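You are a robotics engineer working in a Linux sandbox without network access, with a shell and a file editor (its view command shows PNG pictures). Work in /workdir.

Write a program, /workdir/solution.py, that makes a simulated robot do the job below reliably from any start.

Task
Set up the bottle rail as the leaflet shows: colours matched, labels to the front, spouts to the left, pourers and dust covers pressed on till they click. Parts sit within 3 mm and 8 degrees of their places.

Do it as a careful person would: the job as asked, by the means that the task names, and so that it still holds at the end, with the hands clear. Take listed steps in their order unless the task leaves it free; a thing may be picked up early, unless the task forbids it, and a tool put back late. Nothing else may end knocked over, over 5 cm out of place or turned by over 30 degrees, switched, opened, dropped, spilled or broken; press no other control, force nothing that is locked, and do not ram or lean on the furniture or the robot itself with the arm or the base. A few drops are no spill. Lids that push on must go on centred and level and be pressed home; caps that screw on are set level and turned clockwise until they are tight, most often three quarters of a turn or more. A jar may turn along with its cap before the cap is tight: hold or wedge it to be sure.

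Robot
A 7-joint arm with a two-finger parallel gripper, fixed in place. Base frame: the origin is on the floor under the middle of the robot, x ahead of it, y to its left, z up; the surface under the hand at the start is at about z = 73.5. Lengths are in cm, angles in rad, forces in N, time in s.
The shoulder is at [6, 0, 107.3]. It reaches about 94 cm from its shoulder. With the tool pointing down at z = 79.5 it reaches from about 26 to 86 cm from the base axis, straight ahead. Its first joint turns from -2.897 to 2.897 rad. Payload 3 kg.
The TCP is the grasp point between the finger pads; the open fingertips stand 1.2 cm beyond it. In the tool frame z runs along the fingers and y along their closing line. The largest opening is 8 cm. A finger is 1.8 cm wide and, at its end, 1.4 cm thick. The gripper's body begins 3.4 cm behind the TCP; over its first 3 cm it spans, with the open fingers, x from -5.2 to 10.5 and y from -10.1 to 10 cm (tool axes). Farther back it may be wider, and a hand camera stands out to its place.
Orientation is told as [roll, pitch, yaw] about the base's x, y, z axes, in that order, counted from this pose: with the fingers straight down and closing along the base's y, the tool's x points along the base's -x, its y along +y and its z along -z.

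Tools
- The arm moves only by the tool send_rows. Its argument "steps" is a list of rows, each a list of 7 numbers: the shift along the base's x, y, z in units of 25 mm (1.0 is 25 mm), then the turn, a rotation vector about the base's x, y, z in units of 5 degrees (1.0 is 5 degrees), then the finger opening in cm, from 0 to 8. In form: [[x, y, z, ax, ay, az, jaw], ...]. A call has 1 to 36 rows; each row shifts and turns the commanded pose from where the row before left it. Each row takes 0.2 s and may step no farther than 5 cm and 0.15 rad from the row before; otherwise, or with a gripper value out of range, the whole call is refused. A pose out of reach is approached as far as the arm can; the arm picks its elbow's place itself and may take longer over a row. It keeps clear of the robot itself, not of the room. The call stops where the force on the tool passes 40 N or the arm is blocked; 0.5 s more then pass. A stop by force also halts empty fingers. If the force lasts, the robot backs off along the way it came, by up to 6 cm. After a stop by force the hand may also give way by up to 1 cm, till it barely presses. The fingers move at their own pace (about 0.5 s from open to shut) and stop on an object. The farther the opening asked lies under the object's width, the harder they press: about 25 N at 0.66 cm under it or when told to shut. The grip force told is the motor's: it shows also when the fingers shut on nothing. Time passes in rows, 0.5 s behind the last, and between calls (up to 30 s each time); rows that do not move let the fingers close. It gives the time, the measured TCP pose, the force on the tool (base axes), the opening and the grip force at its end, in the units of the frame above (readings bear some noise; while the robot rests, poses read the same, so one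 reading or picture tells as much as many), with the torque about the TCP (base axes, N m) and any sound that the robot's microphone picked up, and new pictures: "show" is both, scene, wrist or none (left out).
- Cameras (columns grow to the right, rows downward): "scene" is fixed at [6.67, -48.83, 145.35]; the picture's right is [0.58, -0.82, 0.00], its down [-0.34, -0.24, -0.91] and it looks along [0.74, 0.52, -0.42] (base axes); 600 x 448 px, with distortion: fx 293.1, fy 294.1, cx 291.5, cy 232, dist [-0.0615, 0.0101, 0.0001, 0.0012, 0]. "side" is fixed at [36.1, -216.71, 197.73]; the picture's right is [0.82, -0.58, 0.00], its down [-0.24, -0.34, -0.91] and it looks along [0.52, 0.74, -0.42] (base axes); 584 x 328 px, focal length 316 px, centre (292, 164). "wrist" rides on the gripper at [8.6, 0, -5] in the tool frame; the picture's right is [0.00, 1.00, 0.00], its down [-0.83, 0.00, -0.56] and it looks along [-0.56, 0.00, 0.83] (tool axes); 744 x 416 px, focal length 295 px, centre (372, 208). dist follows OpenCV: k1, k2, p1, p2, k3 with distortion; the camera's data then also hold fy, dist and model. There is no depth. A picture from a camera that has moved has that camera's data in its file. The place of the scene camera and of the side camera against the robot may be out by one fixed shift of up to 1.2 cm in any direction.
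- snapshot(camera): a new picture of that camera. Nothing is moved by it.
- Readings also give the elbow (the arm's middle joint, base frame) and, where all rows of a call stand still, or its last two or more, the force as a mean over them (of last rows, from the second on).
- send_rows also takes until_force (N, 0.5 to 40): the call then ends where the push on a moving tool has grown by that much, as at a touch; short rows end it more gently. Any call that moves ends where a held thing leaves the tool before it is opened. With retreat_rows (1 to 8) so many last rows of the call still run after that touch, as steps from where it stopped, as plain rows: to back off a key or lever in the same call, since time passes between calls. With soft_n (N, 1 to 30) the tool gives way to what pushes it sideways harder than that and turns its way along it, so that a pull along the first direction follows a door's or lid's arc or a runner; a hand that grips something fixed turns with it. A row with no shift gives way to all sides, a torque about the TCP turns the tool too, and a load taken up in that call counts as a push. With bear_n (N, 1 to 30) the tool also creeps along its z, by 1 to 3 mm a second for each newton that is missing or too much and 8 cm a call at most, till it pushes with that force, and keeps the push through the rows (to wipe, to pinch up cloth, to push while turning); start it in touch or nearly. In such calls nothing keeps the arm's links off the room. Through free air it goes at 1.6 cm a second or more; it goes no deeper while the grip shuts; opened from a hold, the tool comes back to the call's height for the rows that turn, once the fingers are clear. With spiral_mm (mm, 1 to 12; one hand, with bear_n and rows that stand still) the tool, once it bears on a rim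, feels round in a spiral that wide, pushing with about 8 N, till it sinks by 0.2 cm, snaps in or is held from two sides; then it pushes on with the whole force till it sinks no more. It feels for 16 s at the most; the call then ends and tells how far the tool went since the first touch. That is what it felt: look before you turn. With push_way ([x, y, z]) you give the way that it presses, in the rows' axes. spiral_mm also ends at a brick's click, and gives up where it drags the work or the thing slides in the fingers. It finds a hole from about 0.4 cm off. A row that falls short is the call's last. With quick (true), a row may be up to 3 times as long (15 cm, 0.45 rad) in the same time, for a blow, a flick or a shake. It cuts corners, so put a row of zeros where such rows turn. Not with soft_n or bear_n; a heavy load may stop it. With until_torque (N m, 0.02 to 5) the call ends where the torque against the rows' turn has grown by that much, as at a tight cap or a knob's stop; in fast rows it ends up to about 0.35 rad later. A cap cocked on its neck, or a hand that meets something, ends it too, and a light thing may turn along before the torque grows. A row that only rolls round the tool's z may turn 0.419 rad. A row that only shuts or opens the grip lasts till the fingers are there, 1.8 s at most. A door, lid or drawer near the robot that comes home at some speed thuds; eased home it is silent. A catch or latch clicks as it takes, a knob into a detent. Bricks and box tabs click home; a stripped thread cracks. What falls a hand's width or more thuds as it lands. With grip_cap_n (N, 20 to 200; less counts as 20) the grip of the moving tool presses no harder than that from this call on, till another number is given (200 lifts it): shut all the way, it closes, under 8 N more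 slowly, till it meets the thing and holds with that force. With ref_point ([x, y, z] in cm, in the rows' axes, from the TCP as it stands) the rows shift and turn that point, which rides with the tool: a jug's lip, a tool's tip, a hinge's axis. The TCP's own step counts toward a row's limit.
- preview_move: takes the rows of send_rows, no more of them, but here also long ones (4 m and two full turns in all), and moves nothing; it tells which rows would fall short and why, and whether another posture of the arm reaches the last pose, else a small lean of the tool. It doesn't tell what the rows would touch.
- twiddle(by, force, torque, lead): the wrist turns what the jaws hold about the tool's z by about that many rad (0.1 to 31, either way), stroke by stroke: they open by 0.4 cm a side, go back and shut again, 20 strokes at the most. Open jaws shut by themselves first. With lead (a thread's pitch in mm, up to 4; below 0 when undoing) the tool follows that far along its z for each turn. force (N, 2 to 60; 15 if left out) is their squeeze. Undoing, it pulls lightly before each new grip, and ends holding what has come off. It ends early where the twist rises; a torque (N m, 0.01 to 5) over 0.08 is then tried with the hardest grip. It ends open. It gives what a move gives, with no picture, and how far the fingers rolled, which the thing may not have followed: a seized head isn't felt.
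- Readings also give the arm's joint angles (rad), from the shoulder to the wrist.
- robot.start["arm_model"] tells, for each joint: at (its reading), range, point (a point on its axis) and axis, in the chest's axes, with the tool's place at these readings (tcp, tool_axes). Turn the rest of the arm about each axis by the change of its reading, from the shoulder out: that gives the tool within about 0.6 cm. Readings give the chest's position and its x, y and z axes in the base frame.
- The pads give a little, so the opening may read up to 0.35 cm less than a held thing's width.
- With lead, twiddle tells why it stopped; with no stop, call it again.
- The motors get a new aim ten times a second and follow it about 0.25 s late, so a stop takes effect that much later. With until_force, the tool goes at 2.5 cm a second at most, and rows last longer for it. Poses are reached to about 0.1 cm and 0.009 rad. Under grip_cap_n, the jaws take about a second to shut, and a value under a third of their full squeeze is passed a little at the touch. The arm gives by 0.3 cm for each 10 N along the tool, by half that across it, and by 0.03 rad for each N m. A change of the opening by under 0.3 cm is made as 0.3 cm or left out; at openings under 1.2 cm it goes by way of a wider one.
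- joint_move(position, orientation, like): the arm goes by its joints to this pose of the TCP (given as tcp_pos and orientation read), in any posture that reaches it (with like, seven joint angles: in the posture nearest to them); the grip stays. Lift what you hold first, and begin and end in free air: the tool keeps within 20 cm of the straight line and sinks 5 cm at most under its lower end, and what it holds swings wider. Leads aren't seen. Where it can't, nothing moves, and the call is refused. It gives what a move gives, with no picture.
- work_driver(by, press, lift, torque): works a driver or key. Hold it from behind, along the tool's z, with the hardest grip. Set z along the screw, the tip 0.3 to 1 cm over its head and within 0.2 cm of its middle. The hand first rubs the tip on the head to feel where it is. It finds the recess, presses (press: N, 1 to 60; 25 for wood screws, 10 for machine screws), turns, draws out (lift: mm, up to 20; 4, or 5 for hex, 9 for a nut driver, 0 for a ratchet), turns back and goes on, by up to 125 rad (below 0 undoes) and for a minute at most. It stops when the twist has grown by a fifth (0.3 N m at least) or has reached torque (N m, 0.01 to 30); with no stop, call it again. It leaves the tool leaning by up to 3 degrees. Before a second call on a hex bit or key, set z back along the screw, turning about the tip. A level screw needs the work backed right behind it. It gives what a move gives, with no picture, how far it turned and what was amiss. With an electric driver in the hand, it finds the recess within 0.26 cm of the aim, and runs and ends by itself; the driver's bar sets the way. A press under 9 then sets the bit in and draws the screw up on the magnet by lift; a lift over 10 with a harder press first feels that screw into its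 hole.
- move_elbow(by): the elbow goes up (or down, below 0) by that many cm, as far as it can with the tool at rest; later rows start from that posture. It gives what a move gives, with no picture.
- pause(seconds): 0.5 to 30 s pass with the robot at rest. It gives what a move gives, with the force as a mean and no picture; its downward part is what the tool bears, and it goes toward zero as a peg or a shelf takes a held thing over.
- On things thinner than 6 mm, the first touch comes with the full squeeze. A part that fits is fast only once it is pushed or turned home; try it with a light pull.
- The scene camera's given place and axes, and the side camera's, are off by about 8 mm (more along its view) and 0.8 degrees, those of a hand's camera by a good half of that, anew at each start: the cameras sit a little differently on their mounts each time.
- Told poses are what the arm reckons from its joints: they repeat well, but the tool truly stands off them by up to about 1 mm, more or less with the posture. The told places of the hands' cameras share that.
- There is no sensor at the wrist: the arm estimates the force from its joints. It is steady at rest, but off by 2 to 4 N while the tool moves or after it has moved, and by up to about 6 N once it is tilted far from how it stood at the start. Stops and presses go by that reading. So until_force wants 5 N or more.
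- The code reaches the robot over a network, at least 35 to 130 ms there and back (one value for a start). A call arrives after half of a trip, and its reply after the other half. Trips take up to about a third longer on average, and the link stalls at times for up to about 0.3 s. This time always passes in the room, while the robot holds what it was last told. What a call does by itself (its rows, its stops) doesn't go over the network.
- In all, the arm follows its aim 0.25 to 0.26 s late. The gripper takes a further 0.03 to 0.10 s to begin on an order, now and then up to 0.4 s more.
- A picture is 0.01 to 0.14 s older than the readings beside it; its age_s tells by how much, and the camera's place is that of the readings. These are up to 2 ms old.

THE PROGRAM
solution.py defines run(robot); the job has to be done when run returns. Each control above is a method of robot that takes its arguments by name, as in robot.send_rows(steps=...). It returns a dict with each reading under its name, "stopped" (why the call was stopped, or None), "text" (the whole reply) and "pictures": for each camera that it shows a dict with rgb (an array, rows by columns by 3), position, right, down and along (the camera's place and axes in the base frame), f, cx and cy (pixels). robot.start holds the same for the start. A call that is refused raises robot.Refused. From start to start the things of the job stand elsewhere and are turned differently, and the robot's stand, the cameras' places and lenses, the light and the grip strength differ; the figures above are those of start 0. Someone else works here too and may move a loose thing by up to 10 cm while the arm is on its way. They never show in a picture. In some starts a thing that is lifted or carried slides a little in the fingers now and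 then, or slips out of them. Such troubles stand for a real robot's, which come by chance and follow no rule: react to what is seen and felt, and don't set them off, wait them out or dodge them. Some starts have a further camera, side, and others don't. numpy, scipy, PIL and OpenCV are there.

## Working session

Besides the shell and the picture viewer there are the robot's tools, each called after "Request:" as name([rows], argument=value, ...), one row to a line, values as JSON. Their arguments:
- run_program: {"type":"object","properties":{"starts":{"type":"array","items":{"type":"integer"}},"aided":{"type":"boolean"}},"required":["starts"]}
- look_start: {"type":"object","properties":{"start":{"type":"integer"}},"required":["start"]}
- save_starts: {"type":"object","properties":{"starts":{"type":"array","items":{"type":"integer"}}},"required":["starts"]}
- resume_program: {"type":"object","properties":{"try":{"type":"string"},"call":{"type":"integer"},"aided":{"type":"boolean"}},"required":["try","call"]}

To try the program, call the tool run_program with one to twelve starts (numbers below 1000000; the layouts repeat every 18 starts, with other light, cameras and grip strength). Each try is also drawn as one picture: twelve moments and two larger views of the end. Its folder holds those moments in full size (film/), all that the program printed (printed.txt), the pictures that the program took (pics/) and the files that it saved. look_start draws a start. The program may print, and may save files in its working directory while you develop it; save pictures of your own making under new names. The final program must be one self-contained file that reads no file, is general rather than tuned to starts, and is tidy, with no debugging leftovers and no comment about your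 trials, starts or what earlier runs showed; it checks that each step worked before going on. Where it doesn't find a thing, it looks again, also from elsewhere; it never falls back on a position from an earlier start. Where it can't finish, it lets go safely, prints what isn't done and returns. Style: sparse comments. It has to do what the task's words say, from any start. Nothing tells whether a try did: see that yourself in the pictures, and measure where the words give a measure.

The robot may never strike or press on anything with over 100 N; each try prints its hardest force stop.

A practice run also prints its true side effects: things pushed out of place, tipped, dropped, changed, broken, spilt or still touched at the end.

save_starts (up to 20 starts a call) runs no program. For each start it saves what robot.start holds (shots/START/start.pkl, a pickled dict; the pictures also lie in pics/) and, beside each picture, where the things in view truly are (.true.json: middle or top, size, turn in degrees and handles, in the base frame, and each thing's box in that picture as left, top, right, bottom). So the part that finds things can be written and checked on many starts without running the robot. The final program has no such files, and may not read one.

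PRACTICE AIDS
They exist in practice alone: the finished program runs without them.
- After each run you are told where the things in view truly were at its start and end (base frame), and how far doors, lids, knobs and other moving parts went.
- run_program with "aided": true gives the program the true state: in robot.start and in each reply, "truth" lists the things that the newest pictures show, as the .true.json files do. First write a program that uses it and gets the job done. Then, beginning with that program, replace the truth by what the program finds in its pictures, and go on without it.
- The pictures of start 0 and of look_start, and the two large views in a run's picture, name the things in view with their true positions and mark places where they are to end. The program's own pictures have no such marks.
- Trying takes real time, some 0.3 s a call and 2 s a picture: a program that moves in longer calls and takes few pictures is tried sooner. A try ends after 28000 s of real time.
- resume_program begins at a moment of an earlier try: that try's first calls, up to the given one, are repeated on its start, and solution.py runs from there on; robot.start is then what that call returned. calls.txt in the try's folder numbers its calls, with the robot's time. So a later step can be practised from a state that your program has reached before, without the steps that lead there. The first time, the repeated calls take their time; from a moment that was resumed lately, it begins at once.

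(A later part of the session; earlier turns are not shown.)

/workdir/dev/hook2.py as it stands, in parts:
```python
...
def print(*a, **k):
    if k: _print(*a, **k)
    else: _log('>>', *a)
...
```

```bash
cd /workdir; cat src/g_job.py; cat dev/hook.py; cat dev/show.sh dev/resume.py dev/build.sh
```

```text
# ---------------------------------------------------------------- the job

KINDS = ('bottle', 'ring', 'pourer', 'cover')
# Height of each part's origin over the bottle's foot, and how far above that it first meets its seat.
SEAT = {'bottle': 0.0, 'ring': RING_SEAT, 'pourer': BOTTLE_HEIGHT + 0.52, 'cover': BOTTLE_HEIGHT + 1.1}
ENTRY = {'bottle': 4.2, 'ring': 3.7, 'pourer': 1.6, 'cover': 4.6}
# Places to look from, in the rail's frame: x, y, z, yaw, pitch.
LEFT = ((-14, -2, 31, 0, 0), (-12, 9, 26, 0, -22), (-6, 15, 28, -45, 10), (-16, 27, 25, 0, 0), (-10, 21, 25, 0, 30),
        (-10, 21, 26, 45, 10), (-12, 27, 26, 90, 0), (-6, 17, 28, 135, 0), (-10, 23, 28, 180, -10))
FRONT = ((-6, 3, 28, 90, -20), (-20, -27, 22, 90, -10), (-20, -22, 22, 0, -10), (-14, -3, 22, 0, -15))
RIGHT = ((-7, -9, 27, -80, 15), (-18, -28, 25, 0, 15), (-7, -47, 27, 90, 15), (1, -29, 27, 165, -5))
SWEEP = {'bottle': RIGHT, 'ring': LEFT, 'pourer': LEFT, 'cover': FRONT}
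BOARD_TOP = 74.4


class Job:
    def __init__(self, robot):
        self.arm = Arm(robot)
        self.site, self.order = None, COLOURS
        self.loose, self.seated, self.clicked = [], {}, set()
        self.load = None

    # ---- moving

    def room(self, *without):
        return Room(self.site, [t for t in self.loose + list(self.seated.values()) if t not in without])

    def travel(self, goal):
        """Up, across as low as is clear, and down."""
        start, room = self.arm.T, self.room()
        body, step = hand_balls(self.arm.opening), 4.0
        if self.load:
            body, step = np.r_[body, load_balls(self.load.kind, self.load.T)], 3.0
        floor = 6.0 if norm(goal[:2, 3] - start[:2, 3]) > 4 else 0.0
        for height in np.arange(max(start[2, 3], goal[2, 3]), 125):
            across = [drawn_in(raised(T, height - T[2, 3])) for T in [start] + line(start, goal, step)]
            if all(room.gap(T, body, floor) > 1.5 for T in across):
                break
        self.arm.go(line(start, across[0], step) + across + across[-1:] + line(across[-1], goal, step) + [goal])

    def look_from(self, T):
        room, body = self.room(), hand_balls(8)
        while room.gap(T, body) < 2:
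            T = raised(T, 1)
        self.arm.jaw = 8.0
        self.travel(drawn_in(T))
        return self.arm.look()

    def look_at(self, point, yaw, pitch, distance):
        """A picture with the point in its middle, from as near that bearing as the arm can get."""
        room, body = self.room(), hand_balls(8)
        for turn, farther, tip in itertools.product((0, 25, -25, 50, -50), (0, 4, 9), (0, -12, 15, -25, -40)):
            R = tool(yaw + turn, pitch + tip)
            T = pose(point - R @ (CAMERA + (distance + farther) * CAMERA_WAY), R)
            if in_reach(T, 1.5) and room.gap(T, body) >= 2:
                return self.look_from(T)

    def sweep(self, places):
        return [self.look_from(self.site @ pose(p[:3], tool(*p[3:]))) for p in places]

    # ---- finding

    def survey(self):
        for x, y in ((60, 19), (62, 5), (62, 33), (52, 19), (68, -10)):
            self.arm.move(pose((x, y, 100), tool(0, 25)))
            first = self.arm.look()
            rail, self.order, score = find_rail([first], BOARD_TOP)
            if score > 0.5:
                break
        else:
            raise Trouble('the rail is not in sight')
        self.site = pose([*rail[:2, 3], BOARD_TOP], rail[:3, :3] @ spin(Z, 180))
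        views = {places: self.sweep(places) for places in (LEFT, FRONT, RIGHT)}
        every = [first, *itertools.chain(*views.values())]
        self.arm.mount, _ = calibrate(every)
        board = place(self.site, corners(np.arange(-25, -6, 2), np.arange(-8, 10, 2), (0,)))
        colour = np.median(np.log(np.concatenate([v.sample('image', v.px(board))[v.sees(board)] for v in every]) + 1), 0)
        self.arm.gains = np.exp(BOARD_TINT - colour + colour[1]).astype(np.float32)
        for view in every:
            view.adjust(self.arm.mount, self.arm.gains)
        facing = [v for v in every if (v.o - rail[:3, 3]) @ rail[:3, 0] > 10]
        rail, _ = fit(rail_shape(self.order), rail, facing, (1, 1, 0.5, 0, 0, 5), WIDE)
        self.site = rail @ pose(0, spin(Z, 180))
        for kind in ('bottle', 'ring', 'cover'):
            self.search(kind, views[SWEEP[kind]])

    def on_board(self, point):
        x, y, _ = place(np.linalg.inv(self.site), point)
        return (abs(np.subtract((x, y), BOARD['middle'])) < np.add(BOARD['half'], 2)).all() and not (abs(x) < 4 and abs(y) < 14.5)

    def search(self, kind, views):
        """Replaces what is known of the loose things of that kind by what the views show."""
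        floor = self.site[2, 3]
        if kind == 'bottle':
            found = [find_bottle(views, c, floor, self.on_board) for c in COLOURS if (kind, c) not in self.seated]
        elif kind == 'cover':
            found = find_covers(views, floor, self.on_board)
        else:
            found = [t for c in COLOURS if ('pourer', c) not in self.seated for t in find_small(views, c, floor, self.on_board)]
        kinds = [k for k in KINDS if SWEEP[k] == SWEEP[kind]]
        self.loose = [t for t in self.loose if t.kind not in kinds]
        self.loose += [t for t in found if t and (t.kind, t.colour) not in self.seated]

    def seat(self, kind, colour):
        T = self.site @ pose((0, (1.5 - self.order.index(colour)) * PITCH, POCKET_FLOOR), spin(Z, 180 if kind == 'bottle' else 90))
        if kind != 'bottle':
            T[:2, 3] = self.seated['bottle', colour].p[:2]
        return raised(T, SEAT[kind])

    def over_rail(self, thing):
        x, y, _ = place(np.linalg.inv(self.site), thing.p)
        return abs(x) < 2.5 and abs(y) < 13

    def measure(self, thing, views, reaches=WIDE):
        free = self.over_rail(thing) and thing.kind != 'pourer'
        thing = thing.refit(views, reaches, (1, 1, 0.5, 0, 0, 25 * (thing.kind == 'bottle')) if free else None)
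        if thing.kind == 'pourer' and thing.upright and len(views) > 1:
            thing.T = pose(thing.p, spin(Z, spout_direction(views, thing.p)[0]))
        return thing

    def inspect(self, thing):
        """Looks closely at a thing; gives it as it is now (None if it isn't there) and the views."""
        out = heading(thing.p - SHOULDER)
        if thing.kind == 'bottle':
            ways = [(heading(-thing.T[:3, 0]) + side, 15, 24) for side in (45, -45)]
        elif self.over_rail(thing):
            ways = {'ring': [(0, 10, 20)], 'cover': [(0, 25, 20)], 'pourer': [(125, 0, 17), (160, 0, 17), (195, 0, 17)]}[thing.kind]
        else:
            ways = [(out, 0, 17), (out + 90, 0, 17)]
        views = [view for way in ways for view in [self.look_at(thing.middle, *way)] if view]
        fresh = self.measure(thing, views)
        self.loose.remove(thing)
        if fresh.score < 0.3:
            return None, views
        self.loose.append(fresh)
        return fresh, views

    def locate(self, kind, colour):
        seat = self.seat(kind, colour)
        for places in (SWEEP[kind], LEFT + FRONT + RIGHT, None):
            known = [t for t in self.loose if t.kind == kind and t.colour in (colour, None)]
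            if known:
                thing, views = self.inspect(min(known, key=lambda t: norm(t.p - seat[:3, 3]) + 50 * (not t.upright)))
                if thing:
                    return thing, views
            if places:
                self.search(kind, self.sweep(places))
        raise Trouble('it is not in sight')

    # ---- planning

    def stack(self, thing, colour):
        return [thing] + [t for (_, c), t in self.seated.items() if c == colour]

    def best_drop(self, room, held, opening, goals):
        """Cost and pose of the best of the goals for a thing held like that."""
        hands = [(cost, T, T @ np.linalg.inv(held)) for cost, T in goals]
        return min(((cost + strain(hand) + room.risk(hand, opening), T) for cost, T, hand in hands), key=lambda g: g[0])

    def plan(self, thing, colour, grasps, goals):
        """The best grasp that suits both the place of the thing and one of the goals, and that goal."""
        here = self.room(*(self.stack(thing, colour) if self.over_rail(thing) else [thing]))
        there = self.room(*self.stack(thing, colour))
        rated = sorted(((g.cost + strain(g.hand) + here.risk(g.hand, g.opening), g) for g in grasps), key=lambda g: g[0])
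        plans = []
        for cost, grasp in rated[:16]:
            if cost < math.inf:
                held = np.linalg.inv(grasp.hand) @ thing.T
                more, goal = self.best_drop(there, held, grasp.opening, goals)
                plans.append((cost + more, grasp, goal, goal @ np.linalg.inv(held)))
        for cost, grasp, goal, hand in sorted(plans, key=lambda p: p[0]):
            above = raised(grasp.hand, 12)
            if cost < math.inf and self.arm.can_reach(above, grasp.hand, above, raised(hand, 6), hand):
                return grasp, goal
        return None

    def seat_goals(self, thing, colour):
        seat = self.seat(thing.kind, colour)
        aimed = thing.kind == 'bottle' or thing.kind == 'pourer' and thing.upright
        return [(3 + abs(wrap(a)) / 20 if a and aimed else 0, seat @ pose(0, spin(Z, a))) for a in ROUND]

    def resting_goals(self, thing):
        """Free places where a lying thing can be raised with ease."""
        room, goals = self.room(thing), []
        for x, y in itertools.product((-16, -13, -10), range(-36, 37, 4)):
            p = place(self.site, (x, y, 0))
            for turn in (0, 30, -30):
                T = pose([*p[:2], thing.p[2]], lying(heading(p - SHOULDER) + turn))
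                grasp = next(raising_grasps(Thing(thing.kind, thing.colour, T)))
                if room.gap(T, load_balls(thing.kind, np.eye(4)), -9) > 3 and room.risk(grasp.hand, 7) < 0.5:
                    goals.append((norm(p - thing.p) / 30 + abs(turn) / 100, T))
        return sorted(goals, key=lambda g: g[0])[:20]

    # ---- handling

    def pick(self, thing, views, grasp):
        """Takes the thing and notes how it sits in the hand."""
        arm = self.arm
        view = self.look_from(raised(grasp.hand, 6))
        if self.measure(thing, [view], (3, 2)).score < 0.2:
            raise Trouble('it has been moved')
        fresh = self.measure(thing, views + [view], (3, 2))
        hand = fresh.T @ np.linalg.inv(thing.T) @ grasp.hand
        arm.jaw = grasp.opening
        arm.move(raised(hand, 5))
        arm.exactly(raised(hand, 4))
        if arm.feel(raised(hand, 0.3), 7, 0.5):
            raise Trouble('the fingers met something')
        arm.exactly(hand)
        arm.clicked = False
        arm.grip(0)
        self.loose.remove(thing)
        self.load = Thing(thing.kind, thing.colour, np.linalg.inv(arm.T) @ fresh.T)
        if not -0.45 < arm.opening - grasp.width < 0.4:
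            raise Trouble('the grip missed')

    def check_load(self):
        """Looks how the load sits in the fingers now."""
        load, hand = self.load, self.arm.T
        shape = {'pourer': pourer_shape(load.colour, 'dark'), 'cover': cover_shape(None, None)}.get(load.kind, load.shape)
        T, counts = fit(shape, hand @ load.T, [self.arm.look()], (0.3, 0.08, 0.3, 3, 3, 3), (24, 16) + WIDE, hand)
        if merit(counts) > 0.3:
            load.T = np.linalg.inv(hand) @ T
        return merit(counts)

    def hand_for(self, goal):
        return goal @ np.linalg.inv(self.load.T)

    def insert(self, goal):
        """Lowers the load onto its seat; where it meets a rim, it tries a little to the side."""
        arm, kind = self.arm, self.load.kind
        offsets = [np.zeros(3)] + [r * spin(Z, a + 120 * r / 0.2)[:, 0] for r in (0.15, 0.3, 0.45) for a in range(0, 360, 60)]
        for offset in offsets:
            hand = self.hand_for(goal)
            hand[:3, 3] += offset
            if kind == 'cover':
                aside = pose(hand[:3, 3] + 0.3 * self.site[:3, 1], hand[:3, :3])
                arm.exactly(raised(aside, ENTRY[kind] + 0.8))
                if not arm.feel(raised(aside, 2.0), 5):
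                    arm.feel(raised(hand, 1.0), 5)
                    arm.feel(raised(hand, -0.8), 5)
            else:
                arm.exactly(raised(hand, ENTRY[kind] + 0.7))
                arm.feel(raised(hand, 0.35 if kind == 'pourer' else -0.8), 5)
            if arm.T[2, 3] - hand[2, 3] < 0.6:
                return
            arm.move(raised(arm.T, 1.2))
        raise Trouble('it does not go in')

    def press(self):
        """Pushes down till a click is heard."""
        arm = self.arm
        touch = arm.T
        for _ in range(12):
            if arm.clicked or arm.force[2] > 31:
                break
            arm.feel(raised(arm.T, -0.35 if arm.force[2] < 22 else -0.2), 20, 0.2)
        while arm.force[2] > 6 and arm.T[2, 3] < touch[2, 3] + 0.5:
            arm.move(raised(arm.T, 0.25))
        return arm.clicked

    def release(self, goal, opening):
        self.loose.append(Thing(self.load.kind, self.load.colour, goal))
        self.load = None
        self.arm.grip(opening)
        self.arm.move(raised(self.arm.T, 7))

    def in_place(self, thing, colour):
        seat = self.seat(thing.kind, colour)
        off = thing.p - seat[:3, 3]
        turned = abs(wrap(heading(thing.T[:3, 0]) - heading(seat[:3, 0]))) if thing.kind in ('bottle', 'pourer') else 0
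        return (thing.upright and norm(off[:2]) < 0.3 and abs(off[2]) < 0.45 and turned < (4 if thing.kind == 'bottle' else 6)
                and (thing.kind in ('bottle', 'ring') or (thing.kind, colour) in self.clicked))

    def advance(self, kind, colour):
        """One go at a part; True once it is seen in its place."""
        thing, views = self.locate(kind, colour)
        if self.in_place(thing, colour):
            self.loose.remove(thing)
            self.seated[kind, colour] = thing
            return True
        grasps = upright_grasps(thing) if thing.upright else raising_grasps(thing)
        plan = self.plan(thing, colour, grasps, self.seat_goals(thing, colour))
        to_seat = plan is not None
        if not to_seat and not thing.upright:
            plan = self.plan(thing, colour, shifting_grasps(thing), self.resting_goals(thing))
        if not plan:
            raise Trouble('there is no room to take it')
        grasp, goal = plan
        self.pick(thing, views, grasp)
        if not to_seat:
            self.travel(raised(self.hand_for(goal), 2))
            self.arm.feel(raised(self.hand_for(goal), 0.05), 5)
        else:
            if not self.over_rail(thing):
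                self.travel(raised(self.hand_for(goal), ENTRY[kind] + 1.5))
                self.check_load()
                self.insert(goal)
            else:
                self.arm.move(raised(self.arm.T, 0.3))
                self.arm.exactly(raised(self.hand_for(goal), 0.3))
                self.arm.feel(raised(self.hand_for(goal), -0.8), 5)
            aimed = self.over_rail(thing) and abs(wrap(heading(thing.T[:3, 0]) - heading(self.site[:3, 1]))) < 25
            if (kind == 'cover' and thing.upright or kind == 'pourer' and aimed):
                self.press()
            if self.arm.clicked:
                self.clicked.add((kind, colour))
        self.release(goal, grasp.opening)
        return False

    def recover(self):
        self.load = None
        self.arm.grip(self.arm.opening + 1.5)
        self.arm.follow([drawn_in(T) for T in line(self.arm.T, raised(self.arm.T, max(0.0, 104 - self.arm.T[2, 3])), 3)])

    def rank(self, kind, colour):
        """Standing parts go before lying ones, and near ones before those that they hide."""
        known = [t for t in self.loose if (t.kind, t.colour) == (kind, colour)]
        return (not known[0].upright, known[0].p[0]) if known else (True, math.inf)

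    def install(self, kind, colour):
        for _ in range(7):
            try:
                if self.advance(kind, colour):
                    return True
            except Trouble as trouble:
                print(f'{colour} {kind}: {trouble}')
                self.recover()
        return False


def run(robot):
    job = Job(robot)
    job.survey()
    for kind in KINDS:
        for colour in sorted(job.order, key=lambda c: job.rank(kind, c)):
            if not job.install(kind, colour):
                print(f'Not done: {colour} {kind}')
                return
    job.recover()


# ================= debug hook
import pickle, time as _time
np.set_printoptions(precision=2, suppress=True, linewidth=200)
_D = dict(views=[], truth=[], calls=0, tag='', job=None)
_NAMES = dict(green='gin', red='rum', blue='vodka', yellow='tequila')
_F = open('log.txt', 'w')
def _log(*a): print(f"[{_D['calls']} v{len(_D['views'])}]", *a, file=_F, flush=True)
_print = print
def print(*a, **k):
    if k: _print(*a, **k)
    else: _log('>>', *a)
class _Spy:
    def __init__(s, r): s._r = r; s.start = r.start; s.Refused = r.Refused
    def __getattr__(s, n):
        f = getattr(s._r, n)
        def g(**k):
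            r = f(**k); _D['calls'] += 1
            if r.get('truth') and n == 'snapshot': _D['truth'] = r['truth']
            if n != 'preview_move' and n != 'snapshot':
                odd = [x for x in r if x.startswith('out of')]
                if (r['stopped'] and 'until_force' not in k) or odd or (r.get('heard') and r.get('heard') != 'snap') or (r['stopped'] and 'changed by as much' not in r['stopped']):
                    _log('   !', n, (r['stopped'] or '')[:160], odd, r.get('heard'), r['tcp_pos'], 'F', r['wrist_force'], 'o', r['opening'])
            if n == 'preview_move' and 'would fall short' in r: _log('   preview:', r['would fall short'][:110])
            return r
        return g
def _true(kind, colour, T):
    name = {'bottle': _NAMES.get(colour), 'ring': f'{colour} neck', 'pourer': f'{colour} pourer', 'cover': 'cover'}[kind]
    m = place(T, (0, 0, dict(bottle=8.25, ring=0, pourer=1.5, cover=2.55)[kind]))
    c = [t for t in _D['truth'] if name in t['name']]
    if not c: return ''
    t = min(c, key=lambda t: norm(m - t['centre']))
    o = f"err {m - t['centre']} tilt {t['tilt']}"
    if kind == 'bottle': o += f" dyaw {wrap(heading(T[:3, 0]) - t['yaw'] + 90):.0f}"
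    if kind == 'pourer' and t['tilt'] < 20: o += f" dyaw {wrap(heading(T[:3, 0]) - t['yaw'] - 180):.0f}"
    return o
def _th(t): return 'None' if t is None else f"{t} {t.p} {heading(t.T[:3, 0 if t.upright else 2]):.0f}{'' if t.upright else 'L'} m{t.score:.2f} {_true(t.kind, t.colour, t.T)}"
def _hand(T):
    lean, yaw = lean_and_yaw(T); return f'{T[:3, 3]} yaw {yaw:.0f} pitch {math.degrees(math.asin(-T[2, 0])):.0f}'
def _wrap(cls, name, after):
    f = getattr(cls, name)
    def g(s, *a, **k):
        r = f(s, *a, **k); after(s, r, *a); return r
    setattr(cls, name, g)
def _looked(s, v):
    j = _D['job']
    _D['views'].append(dict(png=cv2.imencode('.png', v.rgb)[1], told=v.told, f=v.f, centre=v.centre, hand=v.hand, opening=v.opening, truth=_D['truth'], call=_D['calls'],
                            load=j.load and (j.load.kind, j.load.colour, j.load.T.copy())))
_wrap(Arm, 'look', _looked)
_wrap(Job, 'survey', lambda s, r: _log('site', s.site[:3, 3], f'{heading(s.site[:3, 0]):.2f}', 'mount', np.degrees(s.arm.mount[:3]), s.arm.mount[3:], len(s.loose), 'things'))
_wrap(Job, 'search', lambda s, r, k, v: _log('search', k, ' '.join(f"{str(t.colour)[0]}{t.kind[0]}({t.p[0]:.0f},{t.p[1]:.0f}{'' if t.upright else 'L'}|{t.score:.2f})" for t in s.loose if SWEEP[t.kind] == SWEEP[k])))
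_wrap(Job, 'inspect', lambda s, r, t: _log('inspect', _th(r[0])))
_wrap(Job, 'plan', lambda s, r, *a: _log('  plan', r and f'{_hand(r[0].hand)} open {r[0].opening:.1f} -> {_hand(r[1] @ np.linalg.inv(a[0].T) @ r[0].hand)}'))
_wrap(Job, 'pick', lambda s, r, *a: _log('  picked', s.arm.opening, 'held', s.load.p))
_cl = Job.check_load
def _check(s):
    T0 = s.load.T.copy(); r = _cl(s); d = s.load.T @ np.linalg.inv(T0)
    _log('  load', _true(s.load.kind, s.load.colour, s.arm.T @ s.load.T), '| moved', d[:3, 3], Rot.from_matrix(d[:3, :3]).as_rotvec(degrees=True).round(1), f'm{r:.2f}'); return r
Job.check_load = _check
_f = Arm.feel
def _feel(s, T, *a):
    r = _f(s, T, *a); _D.setdefault('feels', []).append(f'{s.T[2, 3]:.2f}{"*" if r else ""}({s.force[0]:.0f},{s.force[1]:.0f},{s.force[2]:.0f})'); return r
Arm.feel = _feel
def _flush(name):
    def g(s, r, *a): _log('  ' + name, r if r is not None else '', ' '.join(_D.get('feels', []))); _D['feels'] = []
    return g
for _n in ('insert', 'press'): _wrap(Job, _n, _flush(_n))
_wrap(Job, 'pick', lambda *a: _D.update(feels=[]))
_wrap(Job, '__init__', lambda s, *a: _D.update(job=s))
_states = {}
def _keep(s, *a): _states[_D['calls']] = pickle.dumps(dict(site=s.site, order=s.order, mount=s.arm.mount, gains=s.arm.gains, clicked=s.clicked, jaw=s.arm.jaw,
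    loose=[(t.kind, t.colour, t.T) for t in s.loose], seated={k: (t.kind, t.colour, t.T) for k, t in s.seated.items()}))
_wrap(Job, 'survey', _keep); _wrap(Job, 'install', lambda s, r, *a: (_keep(s), _log('==', *a, r)))
_run = run
def run(robot):
    t0 = _time.process_time()
    try: _run(_Spy(robot))
    finally:
        j = _D['job']; _log(f'cpu {_time.process_time() - t0:.0f}')
        pickle.dump(dict(views=_D['views'], mount=j.arm.mount, gains=j.arm.gains, site=j.site, states=_states), open('log.pkl', 'wb'))
#!/bin/bash
# show.sh run [from-pattern] [lines]
sed -n "/${2:-site}/,\$p" /workdir/runs/$1*/log.txt | grep -v "picked\|== " | sed 's/tilt 0//; s/  */ /g; s/\[ /[/g; s/ \]/]/g; s/ pitch -0//g; s/inspect //' | cut -c1-${4:-170} | head -${3:-40}
"""resume.py run call [bodyfile]: builds solution.py that goes on from that call"""
import sys,pickle,glob,subprocess,base64
L=pickle.load(open(glob.glob(f'/workdir/runs/{sys.argv[1]}*/log.pkl')[0],'rb'))
if len(sys.argv)<3: print(list(L['states'])); sys.exit()
st=L['states'][int(sys.argv[2])]
subprocess.run(['/workdir/dev/build.sh','dev/hook.py'])
open('/workdir/solution.py','a').write(f'''
import base64
def _restore(s):
    d = pickle.loads(base64.b64decode({base64.b64encode(st)!r}))
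    s.site, s.order, s.arm.mount, s.arm.gains, s.clicked, s.arm.jaw = d['site'], d['order'], d['mount'], d['gains'], d['clicked'], d['jaw']
    s.loose = [Thing(*t) for t in d['loose']]; s.seated = {{k: Thing(*t) for k, t in d['seated'].items()}}
Job.survey = _restore
_inst = Job.install
Job.install = lambda s, k, c: (k, c) in s.seated or _inst(s, k, c)
'''+(open(sys.argv[3]).read() if len(sys.argv)>3 else ''))
#!/bin/bash
# build.sh [hook]: joins the sources into solution.py
cd /workdir; cat src/[a-z]_*.py > dev/sol.py; cp dev/sol.py solution.py; [ -n "$1" ] && cat "$1" >> solution.py; true
```

```bash
cd /workdir; dev/build.sh dev/hook.py; ls runs | tail -5; cat dev/lg.py dev/drift.py | head -60
```

```text
014_start2
014_start5
015_start0
015_start9
016_start0
import sys; sys.path.insert(0,'/workdir/dev')
import glob, pickle, numpy as np, cv2
from data import sheet, overlay
import sol
from sol import *
np.set_printoptions(precision=2,suppress=True,linewidth=200)
def log(run):
    L=pickle.load(open(glob.glob(f'/workdir/runs/{run}*/log.pkl')[0],'rb')); V=[]
    for d in L['views']:
        t=d['told']; v=View(dict(rgb=cv2.imdecode(d['png'],1),f=d['f'],cx=d['centre'][0]+.5,cy=d['centre'][1]+.5,right=t[:3,0],down=t[:3,1],along=t[:3,2],position=t[:3,3]),d['hand'],d['opening']).adjust(L['mount'],L['gains'])
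        v.truth,v.load,v.call=d['truth'],d['load'],d['call']; V.append(v)
    return L,V
if __name__=='__main__':
    L,V=log(sys.argv[1]); idx=[int(a)-1 for a in sys.argv[2].split(',')]
    sheet('/workdir/v/a.png',[V[i].rgb for i in idx],int(sys.argv[3]) if len(sys.argv)>3 else 2,float(sys.argv[4]) if len(sys.argv)>4 else 0.75)
from lg import *
import re
for run in sys.argv[1:]:
    L,V=log(run); last={}; ev={}
    for l in open(glob.glob(f'/workdir/runs/{run}*/log.txt')[0]):
        m=re.match(r'\[(\d+) v(\d+)\]\s+(inspect \S+ \S+|insert|press|picked)',l)
        if m: ev.setdefault(int(m[2]),[]).append(m[3].replace('inspect ',''))
    o=''; cur=''
    for i,v in enumerate(V):
        for t in v.truth:
            if 'bottle' in t['name'] and abs(t['centre'][2]-83.2)<.15:
                n=t['name'].split()[1][:3]; s=(round(t['centre'][0]-round(L['site'][0,3]-71.8)-71.8,1),round((t['centre'][1]-round(L['site'][1,3]-19)-8.5+3.5)%7-3.5,1),int(t['yaw']+90))
                if n in last and last[n]!=s and (abs(np.subtract(last[n],s))>[.11,.11,1.5]).any() or n not in last: o+=f"\n  v{i+1} {n} {s} after {cur}"; last[n]=s
        for e in ev.get(i+1,[]): cur=' '.join(cur.split()[:2]+[e]) if e in('insert','press','picked') else e.split('[')[0]+' .'
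    print(run,o.replace('-0.0','0.0'))
```

Request:
run_program(starts=[1,5,13,16], aided=true)

```text
start 1: the program ran to its end; ended at 1066 s after 654 calls; force stops 0; side effects: none; picture: runs/017_start1/film.png
truly, at the start (base frame, cm): house gin bottle middle [75.2, -17.4, 82.6], turned 88.0 degrees; green neck ring middle [67.4, 50.8, 75.0], turned 33.0 degrees; house rum bottle middle [65.5, -13.0, 82.6], turned -110.0 degrees; red neck ring middle [79.8, 39.8, 75.0], turned -149.0 degrees; house vodka bottle middle [74.0, -8.0, 82.6], turned -65.0 degrees; blue neck ring middle [66.9, 19.7, 75.0], turned -5.0 degrees; house tequila bottle middle [66.5, -24.0, 82.6], turned -48.0 degrees; yellow neck ring middle [66.4, 32.9, 75.0], turned 126.0 degrees; green pourer middle [57.5, 42.0, 78.2], turned -50.0 degrees; dust cover middle [56.0, 3.0, 76.9], turned -90.0 degrees; red pourer middle [56.0, 27.0, 78.2], turned -150.0 degrees; dust cover middle [55.7, -2.5, 75.9], turned 46.0 degrees; blue pourer middle [57.5, 49.5, 78.2], turned -70.0 degrees; dust cover middle [56.0, -11.0, 76.9], turned -90.0 degrees; yellow pourer middle [57.5, 34.5, 78.2], turned -15.0 degrees; dust cover middle [56.0, -18.0, 76.9], turned -90.0 degrees
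truly, at the end (base frame, cm): house gin bottle middle [76.8, 24.4, 83.2], turned -88.0 degrees; green neck ring middle [76.9, 24.4, 88.3], turned 32.0 degrees; house rum bottle middle [76.9, 17.4, 83.2], turned -86.0 degrees; red neck ring middle [76.9, 17.3, 88.3], turned -86.0 degrees; house vodka bottle middle [76.7, 10.5, 83.2], turned -87.0 degrees; blue neck ring middle [76.7, 10.4, 88.3], turned 15.0 degrees; house tequila bottle middle [76.9, 3.4, 83.2], turned -89.0 degrees; yellow neck ring middle [76.9, 3.3, 88.3], turned 68.0 degrees; green pourer middle [76.8, 24.4, 93.5], turned -87.0 degrees; dust cover middle [76.8, 24.4, 95.0], turned -152.0 degrees; red pourer middle [76.9, 17.4, 93.5], turned -88.0 degrees; dust cover middle [76.9, 3.4, 95.0], turned 180.0 degrees; blue pourer middle [76.7, 10.5, 93.5], turned -89.0 degrees; dust cover middle [76.9, 17.4, 95.0], turned -90.0 degrees; yellow pourer middle [76.9, 3.4, 93.5], turned -91.0 degrees; dust cover middle [76.7, 10.5, 95.0], turned 0.0 degrees

start 5: the program ran to its end; ended at 949 s after 599 calls; force stops 0; side effects: none; picture: runs/017_start5/film.png
truly, at the start (base frame, cm): house gin bottle middle [69.0, -23.0, 82.6], turned -78.0 degrees; green neck ring middle [61.6, 26.8, 75.0], turned -113.0 degrees; house rum bottle middle [60.5, -18.0, 82.6], turned -110.0 degrees; red neck ring middle [68.6, 44.8, 75.0], turned -114.0 degrees; house vodka bottle middle [69.0, -13.0, 82.6], turned -65.0 degrees; blue neck ring middle [69.3, 27.6, 75.0], turned -98.0 degrees; house tequila bottle middle [60.5, -28.0, 82.6], turned -98.0 degrees; yellow neck ring middle [59.4, 36.3, 75.0], turned 5.0 degrees; green pourer middle [52.5, 37.0, 78.2], turned -50.0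 degrees; dust cover middle [51.0, -2.0, 76.9], turned -90.0 degrees; red pourer middle [51.0, 22.0, 78.2], turned -150.0 degrees; dust cover middle [49.3, -7.5, 75.9], turned 1.0 degrees; blue pourer middle [52.5, 44.5, 78.2], turned -70.0 degrees; dust cover middle [50.8, -17.7, 75.9], turned 0.0 degrees; yellow pourer middle [52.5, 29.5, 78.2], turned -15.0 degrees; dust cover middle [50.8, -24.8, 75.9], turned -128.0 degrees
truly, at the end (base frame, cm): house gin bottle middle [71.8, 19.4, 83.2], turned -90.0 degrees; green neck ring middle [71.8, 19.5, 88.3], turned -24.0 degrees; house rum bottle middle [71.8, 12.6, 83.2], turned -90.0 degrees; red neck ring middle [71.8, 12.6, 88.3], turned -115.0 degrees; house vodka bottle middle [71.9, 5.5, 83.2], turned -90.0 degrees; blue neck ring middle [71.8, 5.5, 88.3], turned 13.0 degrees; house tequila bottle middle [72.0, -1.5, 83.2], turned -90.0 degrees; yellow neck ring middle [72.0, -1.4, 88.3], turned -66.0 degrees; green pourer middle [71.8, 19.4, 93.5], turned -90.0 degrees; dust cover middle [71.8, 19.4, 95.0], turned -122.0 degrees; red pourer middle [71.8, 12.6, 93.5], turned -89.0 degrees; dust cover middle [58.4, -11.4, 75.9], turned 79.0 degrees; blue pourer middle [71.9, 5.5, 93.5], turned -91.0 degrees; dust cover middle [50.8, -17.7, 75.9], turned 0.0 degrees; yellow pourer middle [72.0, -1.5, 93.5], turned -91.0 degrees; dust cover middle [50.8, -24.8, 75.9], turned -128.0 degrees

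start 13: the program ran to its end; ended at 1357 s after 827 calls; force stops 0; side effects: none; picture: runs/017_start13/film.png
truly, at the start (base frame, cm): house gin bottle middle [69.0, -13.0, 82.6], turned -78.0 degrees; green neck ring middle [63.3, 59.4, 75.0], turned 9.0 degrees; house rum bottle middle [60.5, -8.0, 82.6], turned -110.0 degrees; red neck ring middle [62.3, 19.1, 75.0], turned -28.0 degrees; house vodka bottle middle [69.0, -3.0, 82.6], turned -65.0 degrees; blue neck ring middle [74.2, 55.6, 75.0], turned -49.0 degrees; house tequila bottle middle [60.5, -18.0, 82.6], turned -98.0 degrees; yellow neck ring middle [59.2, 44.0, 75.0], turned 132.0 degrees; green pourer middle [52.5, 47.0, 78.2], turned -50.0 degrees; dust cover middle [51.0, 8.0, 76.9], turned -90.0 degrees; red pourer middle [51.0, 32.0, 78.2], turned -150.0 degrees; dust cover middle [51.0, 1.0, 76.9], turned -90.0 degrees; blue pourer middle [52.5, 54.5, 78.2], turned -70.0 degrees; dust cover middle [51.0, -6.0, 76.9], turned -90.0 degrees; yellow pourer middle [52.5, 39.5, 78.2], turned -15.0 degrees; dust cover middle [51.0, -13.0, 76.9], turned -90.0 degrees
truly, at the end (base frame, cm): house gin bottle middle [71.7, 29.6, 83.2], turned -91.0 degrees; green neck ring middle [71.8, 29.6, 88.3], turned -12.0 degrees; house rum bottle middle [71.8, 22.4, 83.2], turned -92.0 degrees; red neck ring middle [72.0, 22.5, 88.3], turned 60.0 degrees; house vodka bottle middle [71.9, 15.5, 83.2], turned -90.0 degrees; blue neck ring middle [72.0, 15.6, 88.3], turned -3.0 degrees; house tequila bottle middle [72.0, 8.4, 83.2], turned -91.0 degrees; yellow neck ring middle [71.8, 8.4, 88.3], turned 23.0 degrees; green pourer middle [87.9, 22.6, 75.1], turned -36.0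 degrees; dust cover middle [51.0, 8.0, 76.9], turned -90.0 degrees; red pourer middle [71.8, 22.4, 93.5], turned -90.0 degrees; dust cover middle [51.0, 1.0, 76.9], turned -90.0 degrees; blue pourer middle [52.5, 54.5, 78.2], turned -70.0 degrees; dust cover middle [51.0, -6.0, 76.9], turned -90.0 degrees; yellow pourer middle [72.0, 8.4, 93.5], turned -90.0 degrees; dust cover middle [51.0, -13.0, 76.9], turned -90.0 degrees

start 16: the program ran to its end; ended at 1194 s after 777 calls; force stops 0; side effects: none; picture: runs/017_start16/film.png
truly, at the start (base frame, cm): house gin bottle middle [69.8, -12.8, 82.6], turned 106.0 degrees; green neck ring middle [58.4, 36.5, 75.0], turned -93.0 degrees; house rum bottle middle [58.8, -6.8, 82.6], turned -33.0 degrees; red neck ring middle [75.5, 53.5, 75.0], turned -19.0 degrees; house vodka bottle middle [69.0, -3.0, 82.6], turned -65.0 degrees; blue neck ring middle [71.3, 37.5, 75.0], turned 97.0 degrees; house tequila bottle middle [60.5, -18.0, 82.6], turned -98.0 degrees; yellow neck ring middle [45.7, 57.8, 75.0], turned -159.0 degrees; green pourer middle [52.5, 47.0, 78.2], turned -50.0 degrees; dust cover middle [52.4, 6.4, 75.9], turned -68.0 degrees; red pourer middle [51.0, 32.0, 78.2], turned -150.0 degrees; dust cover middle [51.0, 1.0, 76.9], turned -90.0 degrees; blue pourer middle [52.9, 58.4, 76.0], turned -64.0 degrees; dust cover middle [50.5, -4.4, 75.9], turned -70.0 degrees; yellow pourer middle [52.5, 39.5, 78.2], turned -15.0 degrees; dust cover middle [51.0, -13.0, 76.9], turned -90.0 degrees
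truly, at the end (base frame, cm): house gin bottle middle [71.6, 29.4, 83.2], turned -91.0 degrees; green neck ring middle [71.5, 29.4, 88.3], turned 116.0 degrees; house rum bottle middle [71.7, 22.7, 83.2], turned -89.0 degrees; red neck ring middle [71.6, 22.7, 88.3], turned 61.0 degrees; house vodka bottle middle [71.7, 15.6, 83.2], turned -89.0 degrees; blue neck ring middle [71.6, 15.5, 88.3], turned -162.0 degrees; house tequila bottle middle [71.7, 8.4, 83.2], turned -92.0 degrees; yellow neck ring middle [71.6, 8.5, 88.3], turned -150.0 degrees; green pourer middle [71.6, 29.4, 93.5], turned -88.0 degrees; dust cover middle [71.7, 15.6, 95.0], turned -179.0 degrees; red pourer middle [71.7, 22.7, 93.5], turned -90.0 degrees; dust cover middle [71.6, 29.4, 95.0], turned -151.0 degrees; blue pourer middle [71.7, 15.6, 93.5], turned -90.0 degrees; dust cover middle [71.7, 8.4, 95.0], turned 178.0 degrees; yellow pourer middle [71.7, 8.4, 93.5], turned -90.0 degrees; dust cover middle [71.7, 22.7, 95.0], turned 0.0 degrees
```

```bash
cd /workdir; grep -n ">>\|  !" runs/017_start*/log.txt | cut -c1-260 | head -70
```

```text
runs/017_start1/log.txt:8:[53 v21]    ! send_rows stopped in row 4: the held thing left the tool; the commanded pose is now the measured one [] None [65.58, -13.01, 98.46] F [-0.4, -0.5, -2.7] o 0.0
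runs/017_start1/log.txt:9:[53 v21] >> red bottle: the arm was stopped on its way
runs/017_start13/log.txt:15:[79 v27]    ! send_rows stopped in row 4: the held thing left the tool; the commanded pose is now the measured one [] None [60.51, -18.11, 98.76] F [-0.7, -0.5, -1.3] o 0.0
runs/017_start13/log.txt:16:[79 v27] >> yellow bottle: the arm was stopped on its way
runs/017_start13/log.txt:21:[106 v34]    ! send_rows stopped in row 4: the held thing left the tool; the commanded pose is now the measured one [] None [60.56, -18.35, 98.87] F [-0.6, -0.8, 0.2] o 0.0
runs/017_start13/log.txt:22:[106 v34] >> yellow bottle: the arm was stopped on its way
runs/017_start13/log.txt:69:[288 v74]    ! send_rows stopped in row 6: the held thing left the tool; the commanded pose is now the measured one [] thud [73.77, 55.31, 91.6] F [-1.2, -0.3, -1.3] o 0.0
runs/017_start13/log.txt:70:[288 v74] >> blue ring: the arm was stopped on its way
runs/017_start13/log.txt:104:[463 v113]    ! send_rows stopped in row 14: the held thing left the tool; the commanded pose is now the measured one [] thud [61.97, 38.39, 98.55] F [0.2, 1.9, -0.8] o 0.0
runs/017_start13/log.txt:105:[463 v113] >> green pourer: the arm was stopped on its way
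runs/017_start13/log.txt:115:[609 v129] >> green pourer: it does not go in
runs/017_start13/log.txt:116:[610 v129]    ! send_rows  [] thud [71.19, 29.3, 95.39] F [3.1, 0.8, -2.7] o 4.56
runs/017_start13/log.txt:119:[663 v155] >> green pourer: it is not in sight
runs/017_start13/log.txt:122:[717 v181] >> green pourer: it is not in sight
runs/017_start13/log.txt:125:[771 v207] >> green pourer: it is not in sight
runs/017_start13/log.txt:128:[825 v233] >> green pourer: it is not in sight
runs/017_start13/log.txt:130:[827 v233] >> Not done: green pourer
runs/017_start5/log.txt:119:[547 v117]    ! send_rows stopped in row 2: the arm was blocked (forearm on something outside); the commanded pose is now the measured one [] None [60.09, -11.77, 82.16] F [-1.7, -0.3, -1.4] o 4.6
runs/017_start5/log.txt:120:[547 v117] >> red cover: the arm was stopped on its way
runs/017_start5/log.txt:123:[557 v120]    ! send_rows stopped in row 2: the arm was blocked (forearm on something outside); the commanded pose is now the measured one [] None [60.1, -11.78, 82.18] F [-0.8, 1.7, -0.7] o 4.6
runs/017_start5/log.txt:124:[557 v120] >> red cover: the arm was stopped on its way
runs/017_start5/log.txt:127:[567 v123]    ! send_rows stopped in row 2: the arm was blocked (forearm on something outside); the commanded pose is now the measured one [] None [60.13, -11.78, 82.14] F [-1.1, 1.2, -0.1] o 4.6
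runs/017_start5/log.txt:128:[567 v123] >> red cover: the arm was stopped on its way
runs/017_start5/log.txt:131:[577 v126]    ! send_rows stopped in row 2: the arm was blocked (forearm on something outside); the commanded pose is now the measured one [] None [59.61, -11.85, 82.61] F [-0.2, 1.0, -0.9] o 4.6
runs/017_start5/log.txt:132:[577 v126] >> red cover: the arm was stopped on its way
runs/017_start5/log.txt:135:[587 v129]    ! send_rows stopped in row 2: the arm was blocked (forearm on something outside); the commanded pose is now the measured one [] None [60.16, -11.71, 82.21] F [-1.9, 0.3, -0.9] o 4.6
runs/017_start5/log.txt:136:[587 v129] >> red cover: the arm was stopped on its way
runs/017_start5/log.txt:139:[597 v132]    ! send_rows stopped in row 2: the arm was blocked (forearm on something outside); the commanded pose is now the measured one [] None [60.23, -11.82, 82.13] F [-0.8, 1.7, -1.2] o 4.6
runs/017_start5/log.txt:140:[597 v132] >> red cover: the arm was stopped on its way
runs/017_start5/log.txt:142:[599 v132] >> Not done: red cover
```

```bash
cd /workdir; dev/show.sh 017_start5 "inspect cover" 32 200; echo; dev/show.sh 017_start13 "v11[01]\]" 30 330
```

```text
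[490 v108] cover [50.97 -1.99 74.39] 0 m0.64 err [-0.03 0.01 0.04] 
[491 v108] plan [50.97 -1.99 77.99] yaw 50 open 4.8 -> [71.81 19.49 96.09] yaw 20
[503 v110] load err [0.03 -0.06 -0.04] tilt 1 | moved [0.01 0.01 0.03] [-0.5 0. 0.1] m0.58
[509 v110] insert 98.17(-1,0,1) 97.11(-2,1,2) 96.16*(-2,1,2)
[515 v110] press True 96.13(-3,1,7) 96.11(-4,1,15) 96.03(-6,1,19)
[519 v111] cover [71.74 19.46 92.49] -30 m0.41 err [-0.06 0.06 0.04] 
[523 v113] cover [49.22 -4.99 75.91] -90L m0.50 err [-0.05 -0.04 0.01] tilt 90
[523 v113] plan None
[524 v113] plan [49.25 -7.79 76.26] yaw -90 open 4.6 -> [58.52 -11.58 76.26] yaw -12
[543 v116] cover [55.9 -10.91 75.91] -14L m0.44 err [-0.03 -0.15 0.01] tilt 90
[544 v116] plan [59.52 -11.85 76.17] yaw -14 pitch -42 open 4.6 -> [71.79 12.36 96.22] yaw 70 pitch 48
[547 v117] ! send_rows stopped in row 2: the arm was blocked (forearm on something outside); the commanded pose is now the measured one [] None [60.09, -11.77, 82.16] F [-1.7, -0.3, -1.4] o 4.6
[547 v117] >> red cover: the arm was stopped on its way
[553 v119] cover [55.91 -10.9 75.91] -15L m0.42 err [-0.03 -0.15 0.01] tilt 90
[554 v119] plan [59.52 -11.85 76.17] yaw -15 pitch -42 open 4.6 -> [71.79 12.36 96.22] yaw 70 pitch 48
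[557 v120] ! send_rows stopped in row 2: the arm was blocked (forearm on something outside); the commanded pose is now the measured one [] None [60.1, -11.78, 82.18] F [-0.8, 1.7, -0.7] o 4.6
[557 v120] >> red cover: the arm was stopped on its way
[563 v122] cover [55.91 -10.88 75.91] -15L m0.43 err [-0.03 -0.13 0.01] tilt 90
[564 v122] plan [59.52 -11.83 76.17] yaw -15 pitch -42 open 4.6 -> [71.79 12.36 96.22] yaw 70 pitch 48
[567 v123] ! send_rows stopped in row 2: the arm was blocked (forearm on something outside); the commanded pose is now the measured one [] None [60.13, -11.78, 82.14] F [-1.1, 1.2, -0.1] o 4.6
[567 v123] >> red cover: the arm was stopped on its way
[573 v125] cover [55.89 -10.92 75.91] -14L m0.43 err [-0.04 -0.16 0.01] tilt 90
[574 v125] plan [59.51 -11.85 76.17] yaw -14 pitch -42 open 4.6 -> [71.79 12.36 96.22] yaw 70 pitch 48
[577 v126] ! send_rows stopped in row 2: the arm was blocked (forearm on something outside); the commanded pose is now the measured one [] None [59.61, -11.85, 82.61] F [-0.2, 1.0, -0.9] o 4.6
[577 v126] >> red cover: the arm was stopped on its way
[583 v128] cover [55.91 -10.91 75.91] -15L m0.42 err [-0.02 -0.15 0.01] tilt 90
[584 v128] plan [59.52 -11.85 76.17] yaw -15 pitch -42 open 4.6 -> [71.79 12.36 96.22] yaw 70 pitch 48
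[587 v129] ! send_rows stopped in row 2: the arm was blocked (forearm on something outside); the commanded pose is now the measured one [] None [60.16, -11.71, 82.21] F [-1.9, 0.3, -0.9] o 4.6
[587 v129] >> red cover: the arm was stopped on its way
[593 v131] cover [55.9 -10.93 75.91] -15L m0.43 err [-0.03 -0.17 0.01] tilt 90
[594 v131] plan [59.51 -11.86 76.17] yaw -15 pitch -42 open 4.6 -> [71.79 12.36 96.22] yaw 70 pitch 48
[597 v132] ! send_rows stopped in row 2: the arm was blocked (forearm on something outside); the commanded pose is now the measured one [] None [60.23, -11.82, 82.13] F [-0.8, 1.7, -1.2] o 4.6

[446 v110] yellow pourer [72.05 8.36 91.85] 88 m0.46 err [0.05 -0.04 -0.15] dyaw -2
[450 v112] green pourer [52.62 46.92 76.63] 130 m0.58 err [0.12 -0.08 -0.07] dyaw -0
[451 v112] plan [52.72 46.81 79.18] yaw 130 open 2.6 -> [71.86 29.34 94.4] yaw 90
[463 v113] ! send_rows stopped in row 14: the held thing left the tool; the commanded pose is now the measured one [] thud [61.97, 38.39, 98.55] F [0.2, 1.9, -0.8] o 0.0
[463 v113] >> green pourer: the arm was stopped on its way
[483 v122] search pourer gp(59,34L|0.43) bp(53,54|0.72)
[487 v124] green pourer [59.15 34.07 75.93] -127L m0.32 err [-0.26 -0.72 0.43] tilt 114
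[487 v124] plan None
[488 v124] plan [59.15 34.07 76.28] yaw 53 open 4.8 -> [61.8 -5.12 76.28] yaw 145
[507 v127] green pourer [61.5 -5.56 75.93] -34L m0.44 err [0.34 -0.5 0.43] tilt 114
[508 v127] plan [61.71 -5.7 76.17] yaw -34 pitch -45 open 4.8 -> [71.62 29.53 92.09] yaw -10 pitch 45
[520 v129] load err [-0.51 -0.08 0.52] tilt 24 | moved [0. 0. 0.] [-0. -0. 0.] m0.20
[609 v129] >> green pourer: it does not go in
[610 v129] ! send_rows [] thud [71.19, 29.3, 95.39] F [3.1, 0.8, -2.7] o 4.56
[629 v138] search pourer bp(53,54|0.71)
[663 v155] search pourer bp(53,54|0.71)
[663 v155] >> green pourer: it is not in sight
[683 v164] search pourer bp(53,54|0.71)
[717 v181] search pourer bp(53,54|0.72)
[717 v181] >> green pourer: it is not in sight
[737 v190] search pourer bp(53,54|0.73)
[771 v207] search pourer bp(53,54|0.73)
[771 v207] >> green pourer: it is not in sight
[791 v216] search pourer bp(53,54|0.71)
[825 v233] search pourer bp(53,54|0.72)
[825 v233] >> green pourer: it is not in sight
[827 v233] >> Not done: green pourer
[827 v233] cpu 73
```

View /workdir/runs/017_start5/film.png

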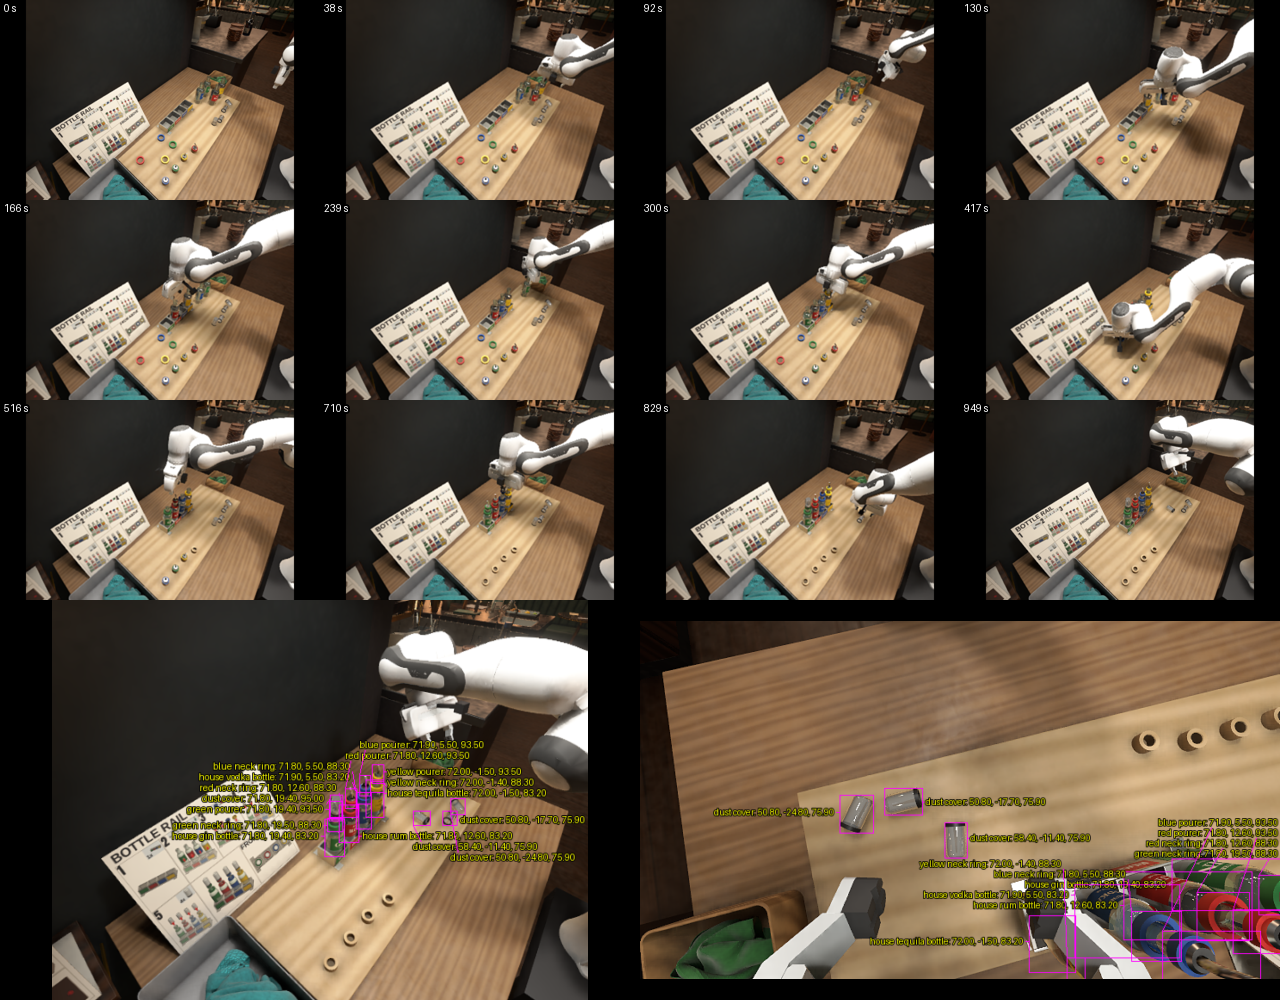

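```bash
cd /workdir; ls runs/017_start5/film runs/017_start5 | head -40; sed -n 540,550p runs/017_start5/calls.txt | cut -c1-250
```

```text
runs/017_start5:
calls.txt
film
film.png
log.pkl
log.txt
pics
printed.txt
solution.py

runs/017_start5/film:
00_0s.png
01_38s.png
02_92s.png
03_130s.png
04_166s.png
05_239s.png
06_300s.png
07_417s.png
08_516s.png
09_710s.png
10_829s.png
11_949s.png
540 850.2 s send_rows
541 850.3 s snapshot
542 854.5 s send_rows
543 854.5 s snapshot
544 854.8 s preview_move
545 859.4 s send_rows
546 859.4 s snapshot
547 860.5 s send_rows
548 861.5 s send_rows
549 863.6 s send_rows
550 867.4 s send_rows
```

```bash
cd /workdir; cat > solution.py <<'E'
import cv2, numpy as np
def run(robot):
    s = robot.start
    print({k: v for k, v in s.items() if k not in ('pictures', 'truth', 'text', 'arm_model')})
    for cam in ('scene', 'side'):
        try:
            p = robot.snapshot(camera=cam)['pictures'][cam]
            cv2.imwrite(f'x_{cam}.png', p['rgb'][..., ::-1])
        except Exception as e: print(cam, e)
E
```

```text
(no output)
```

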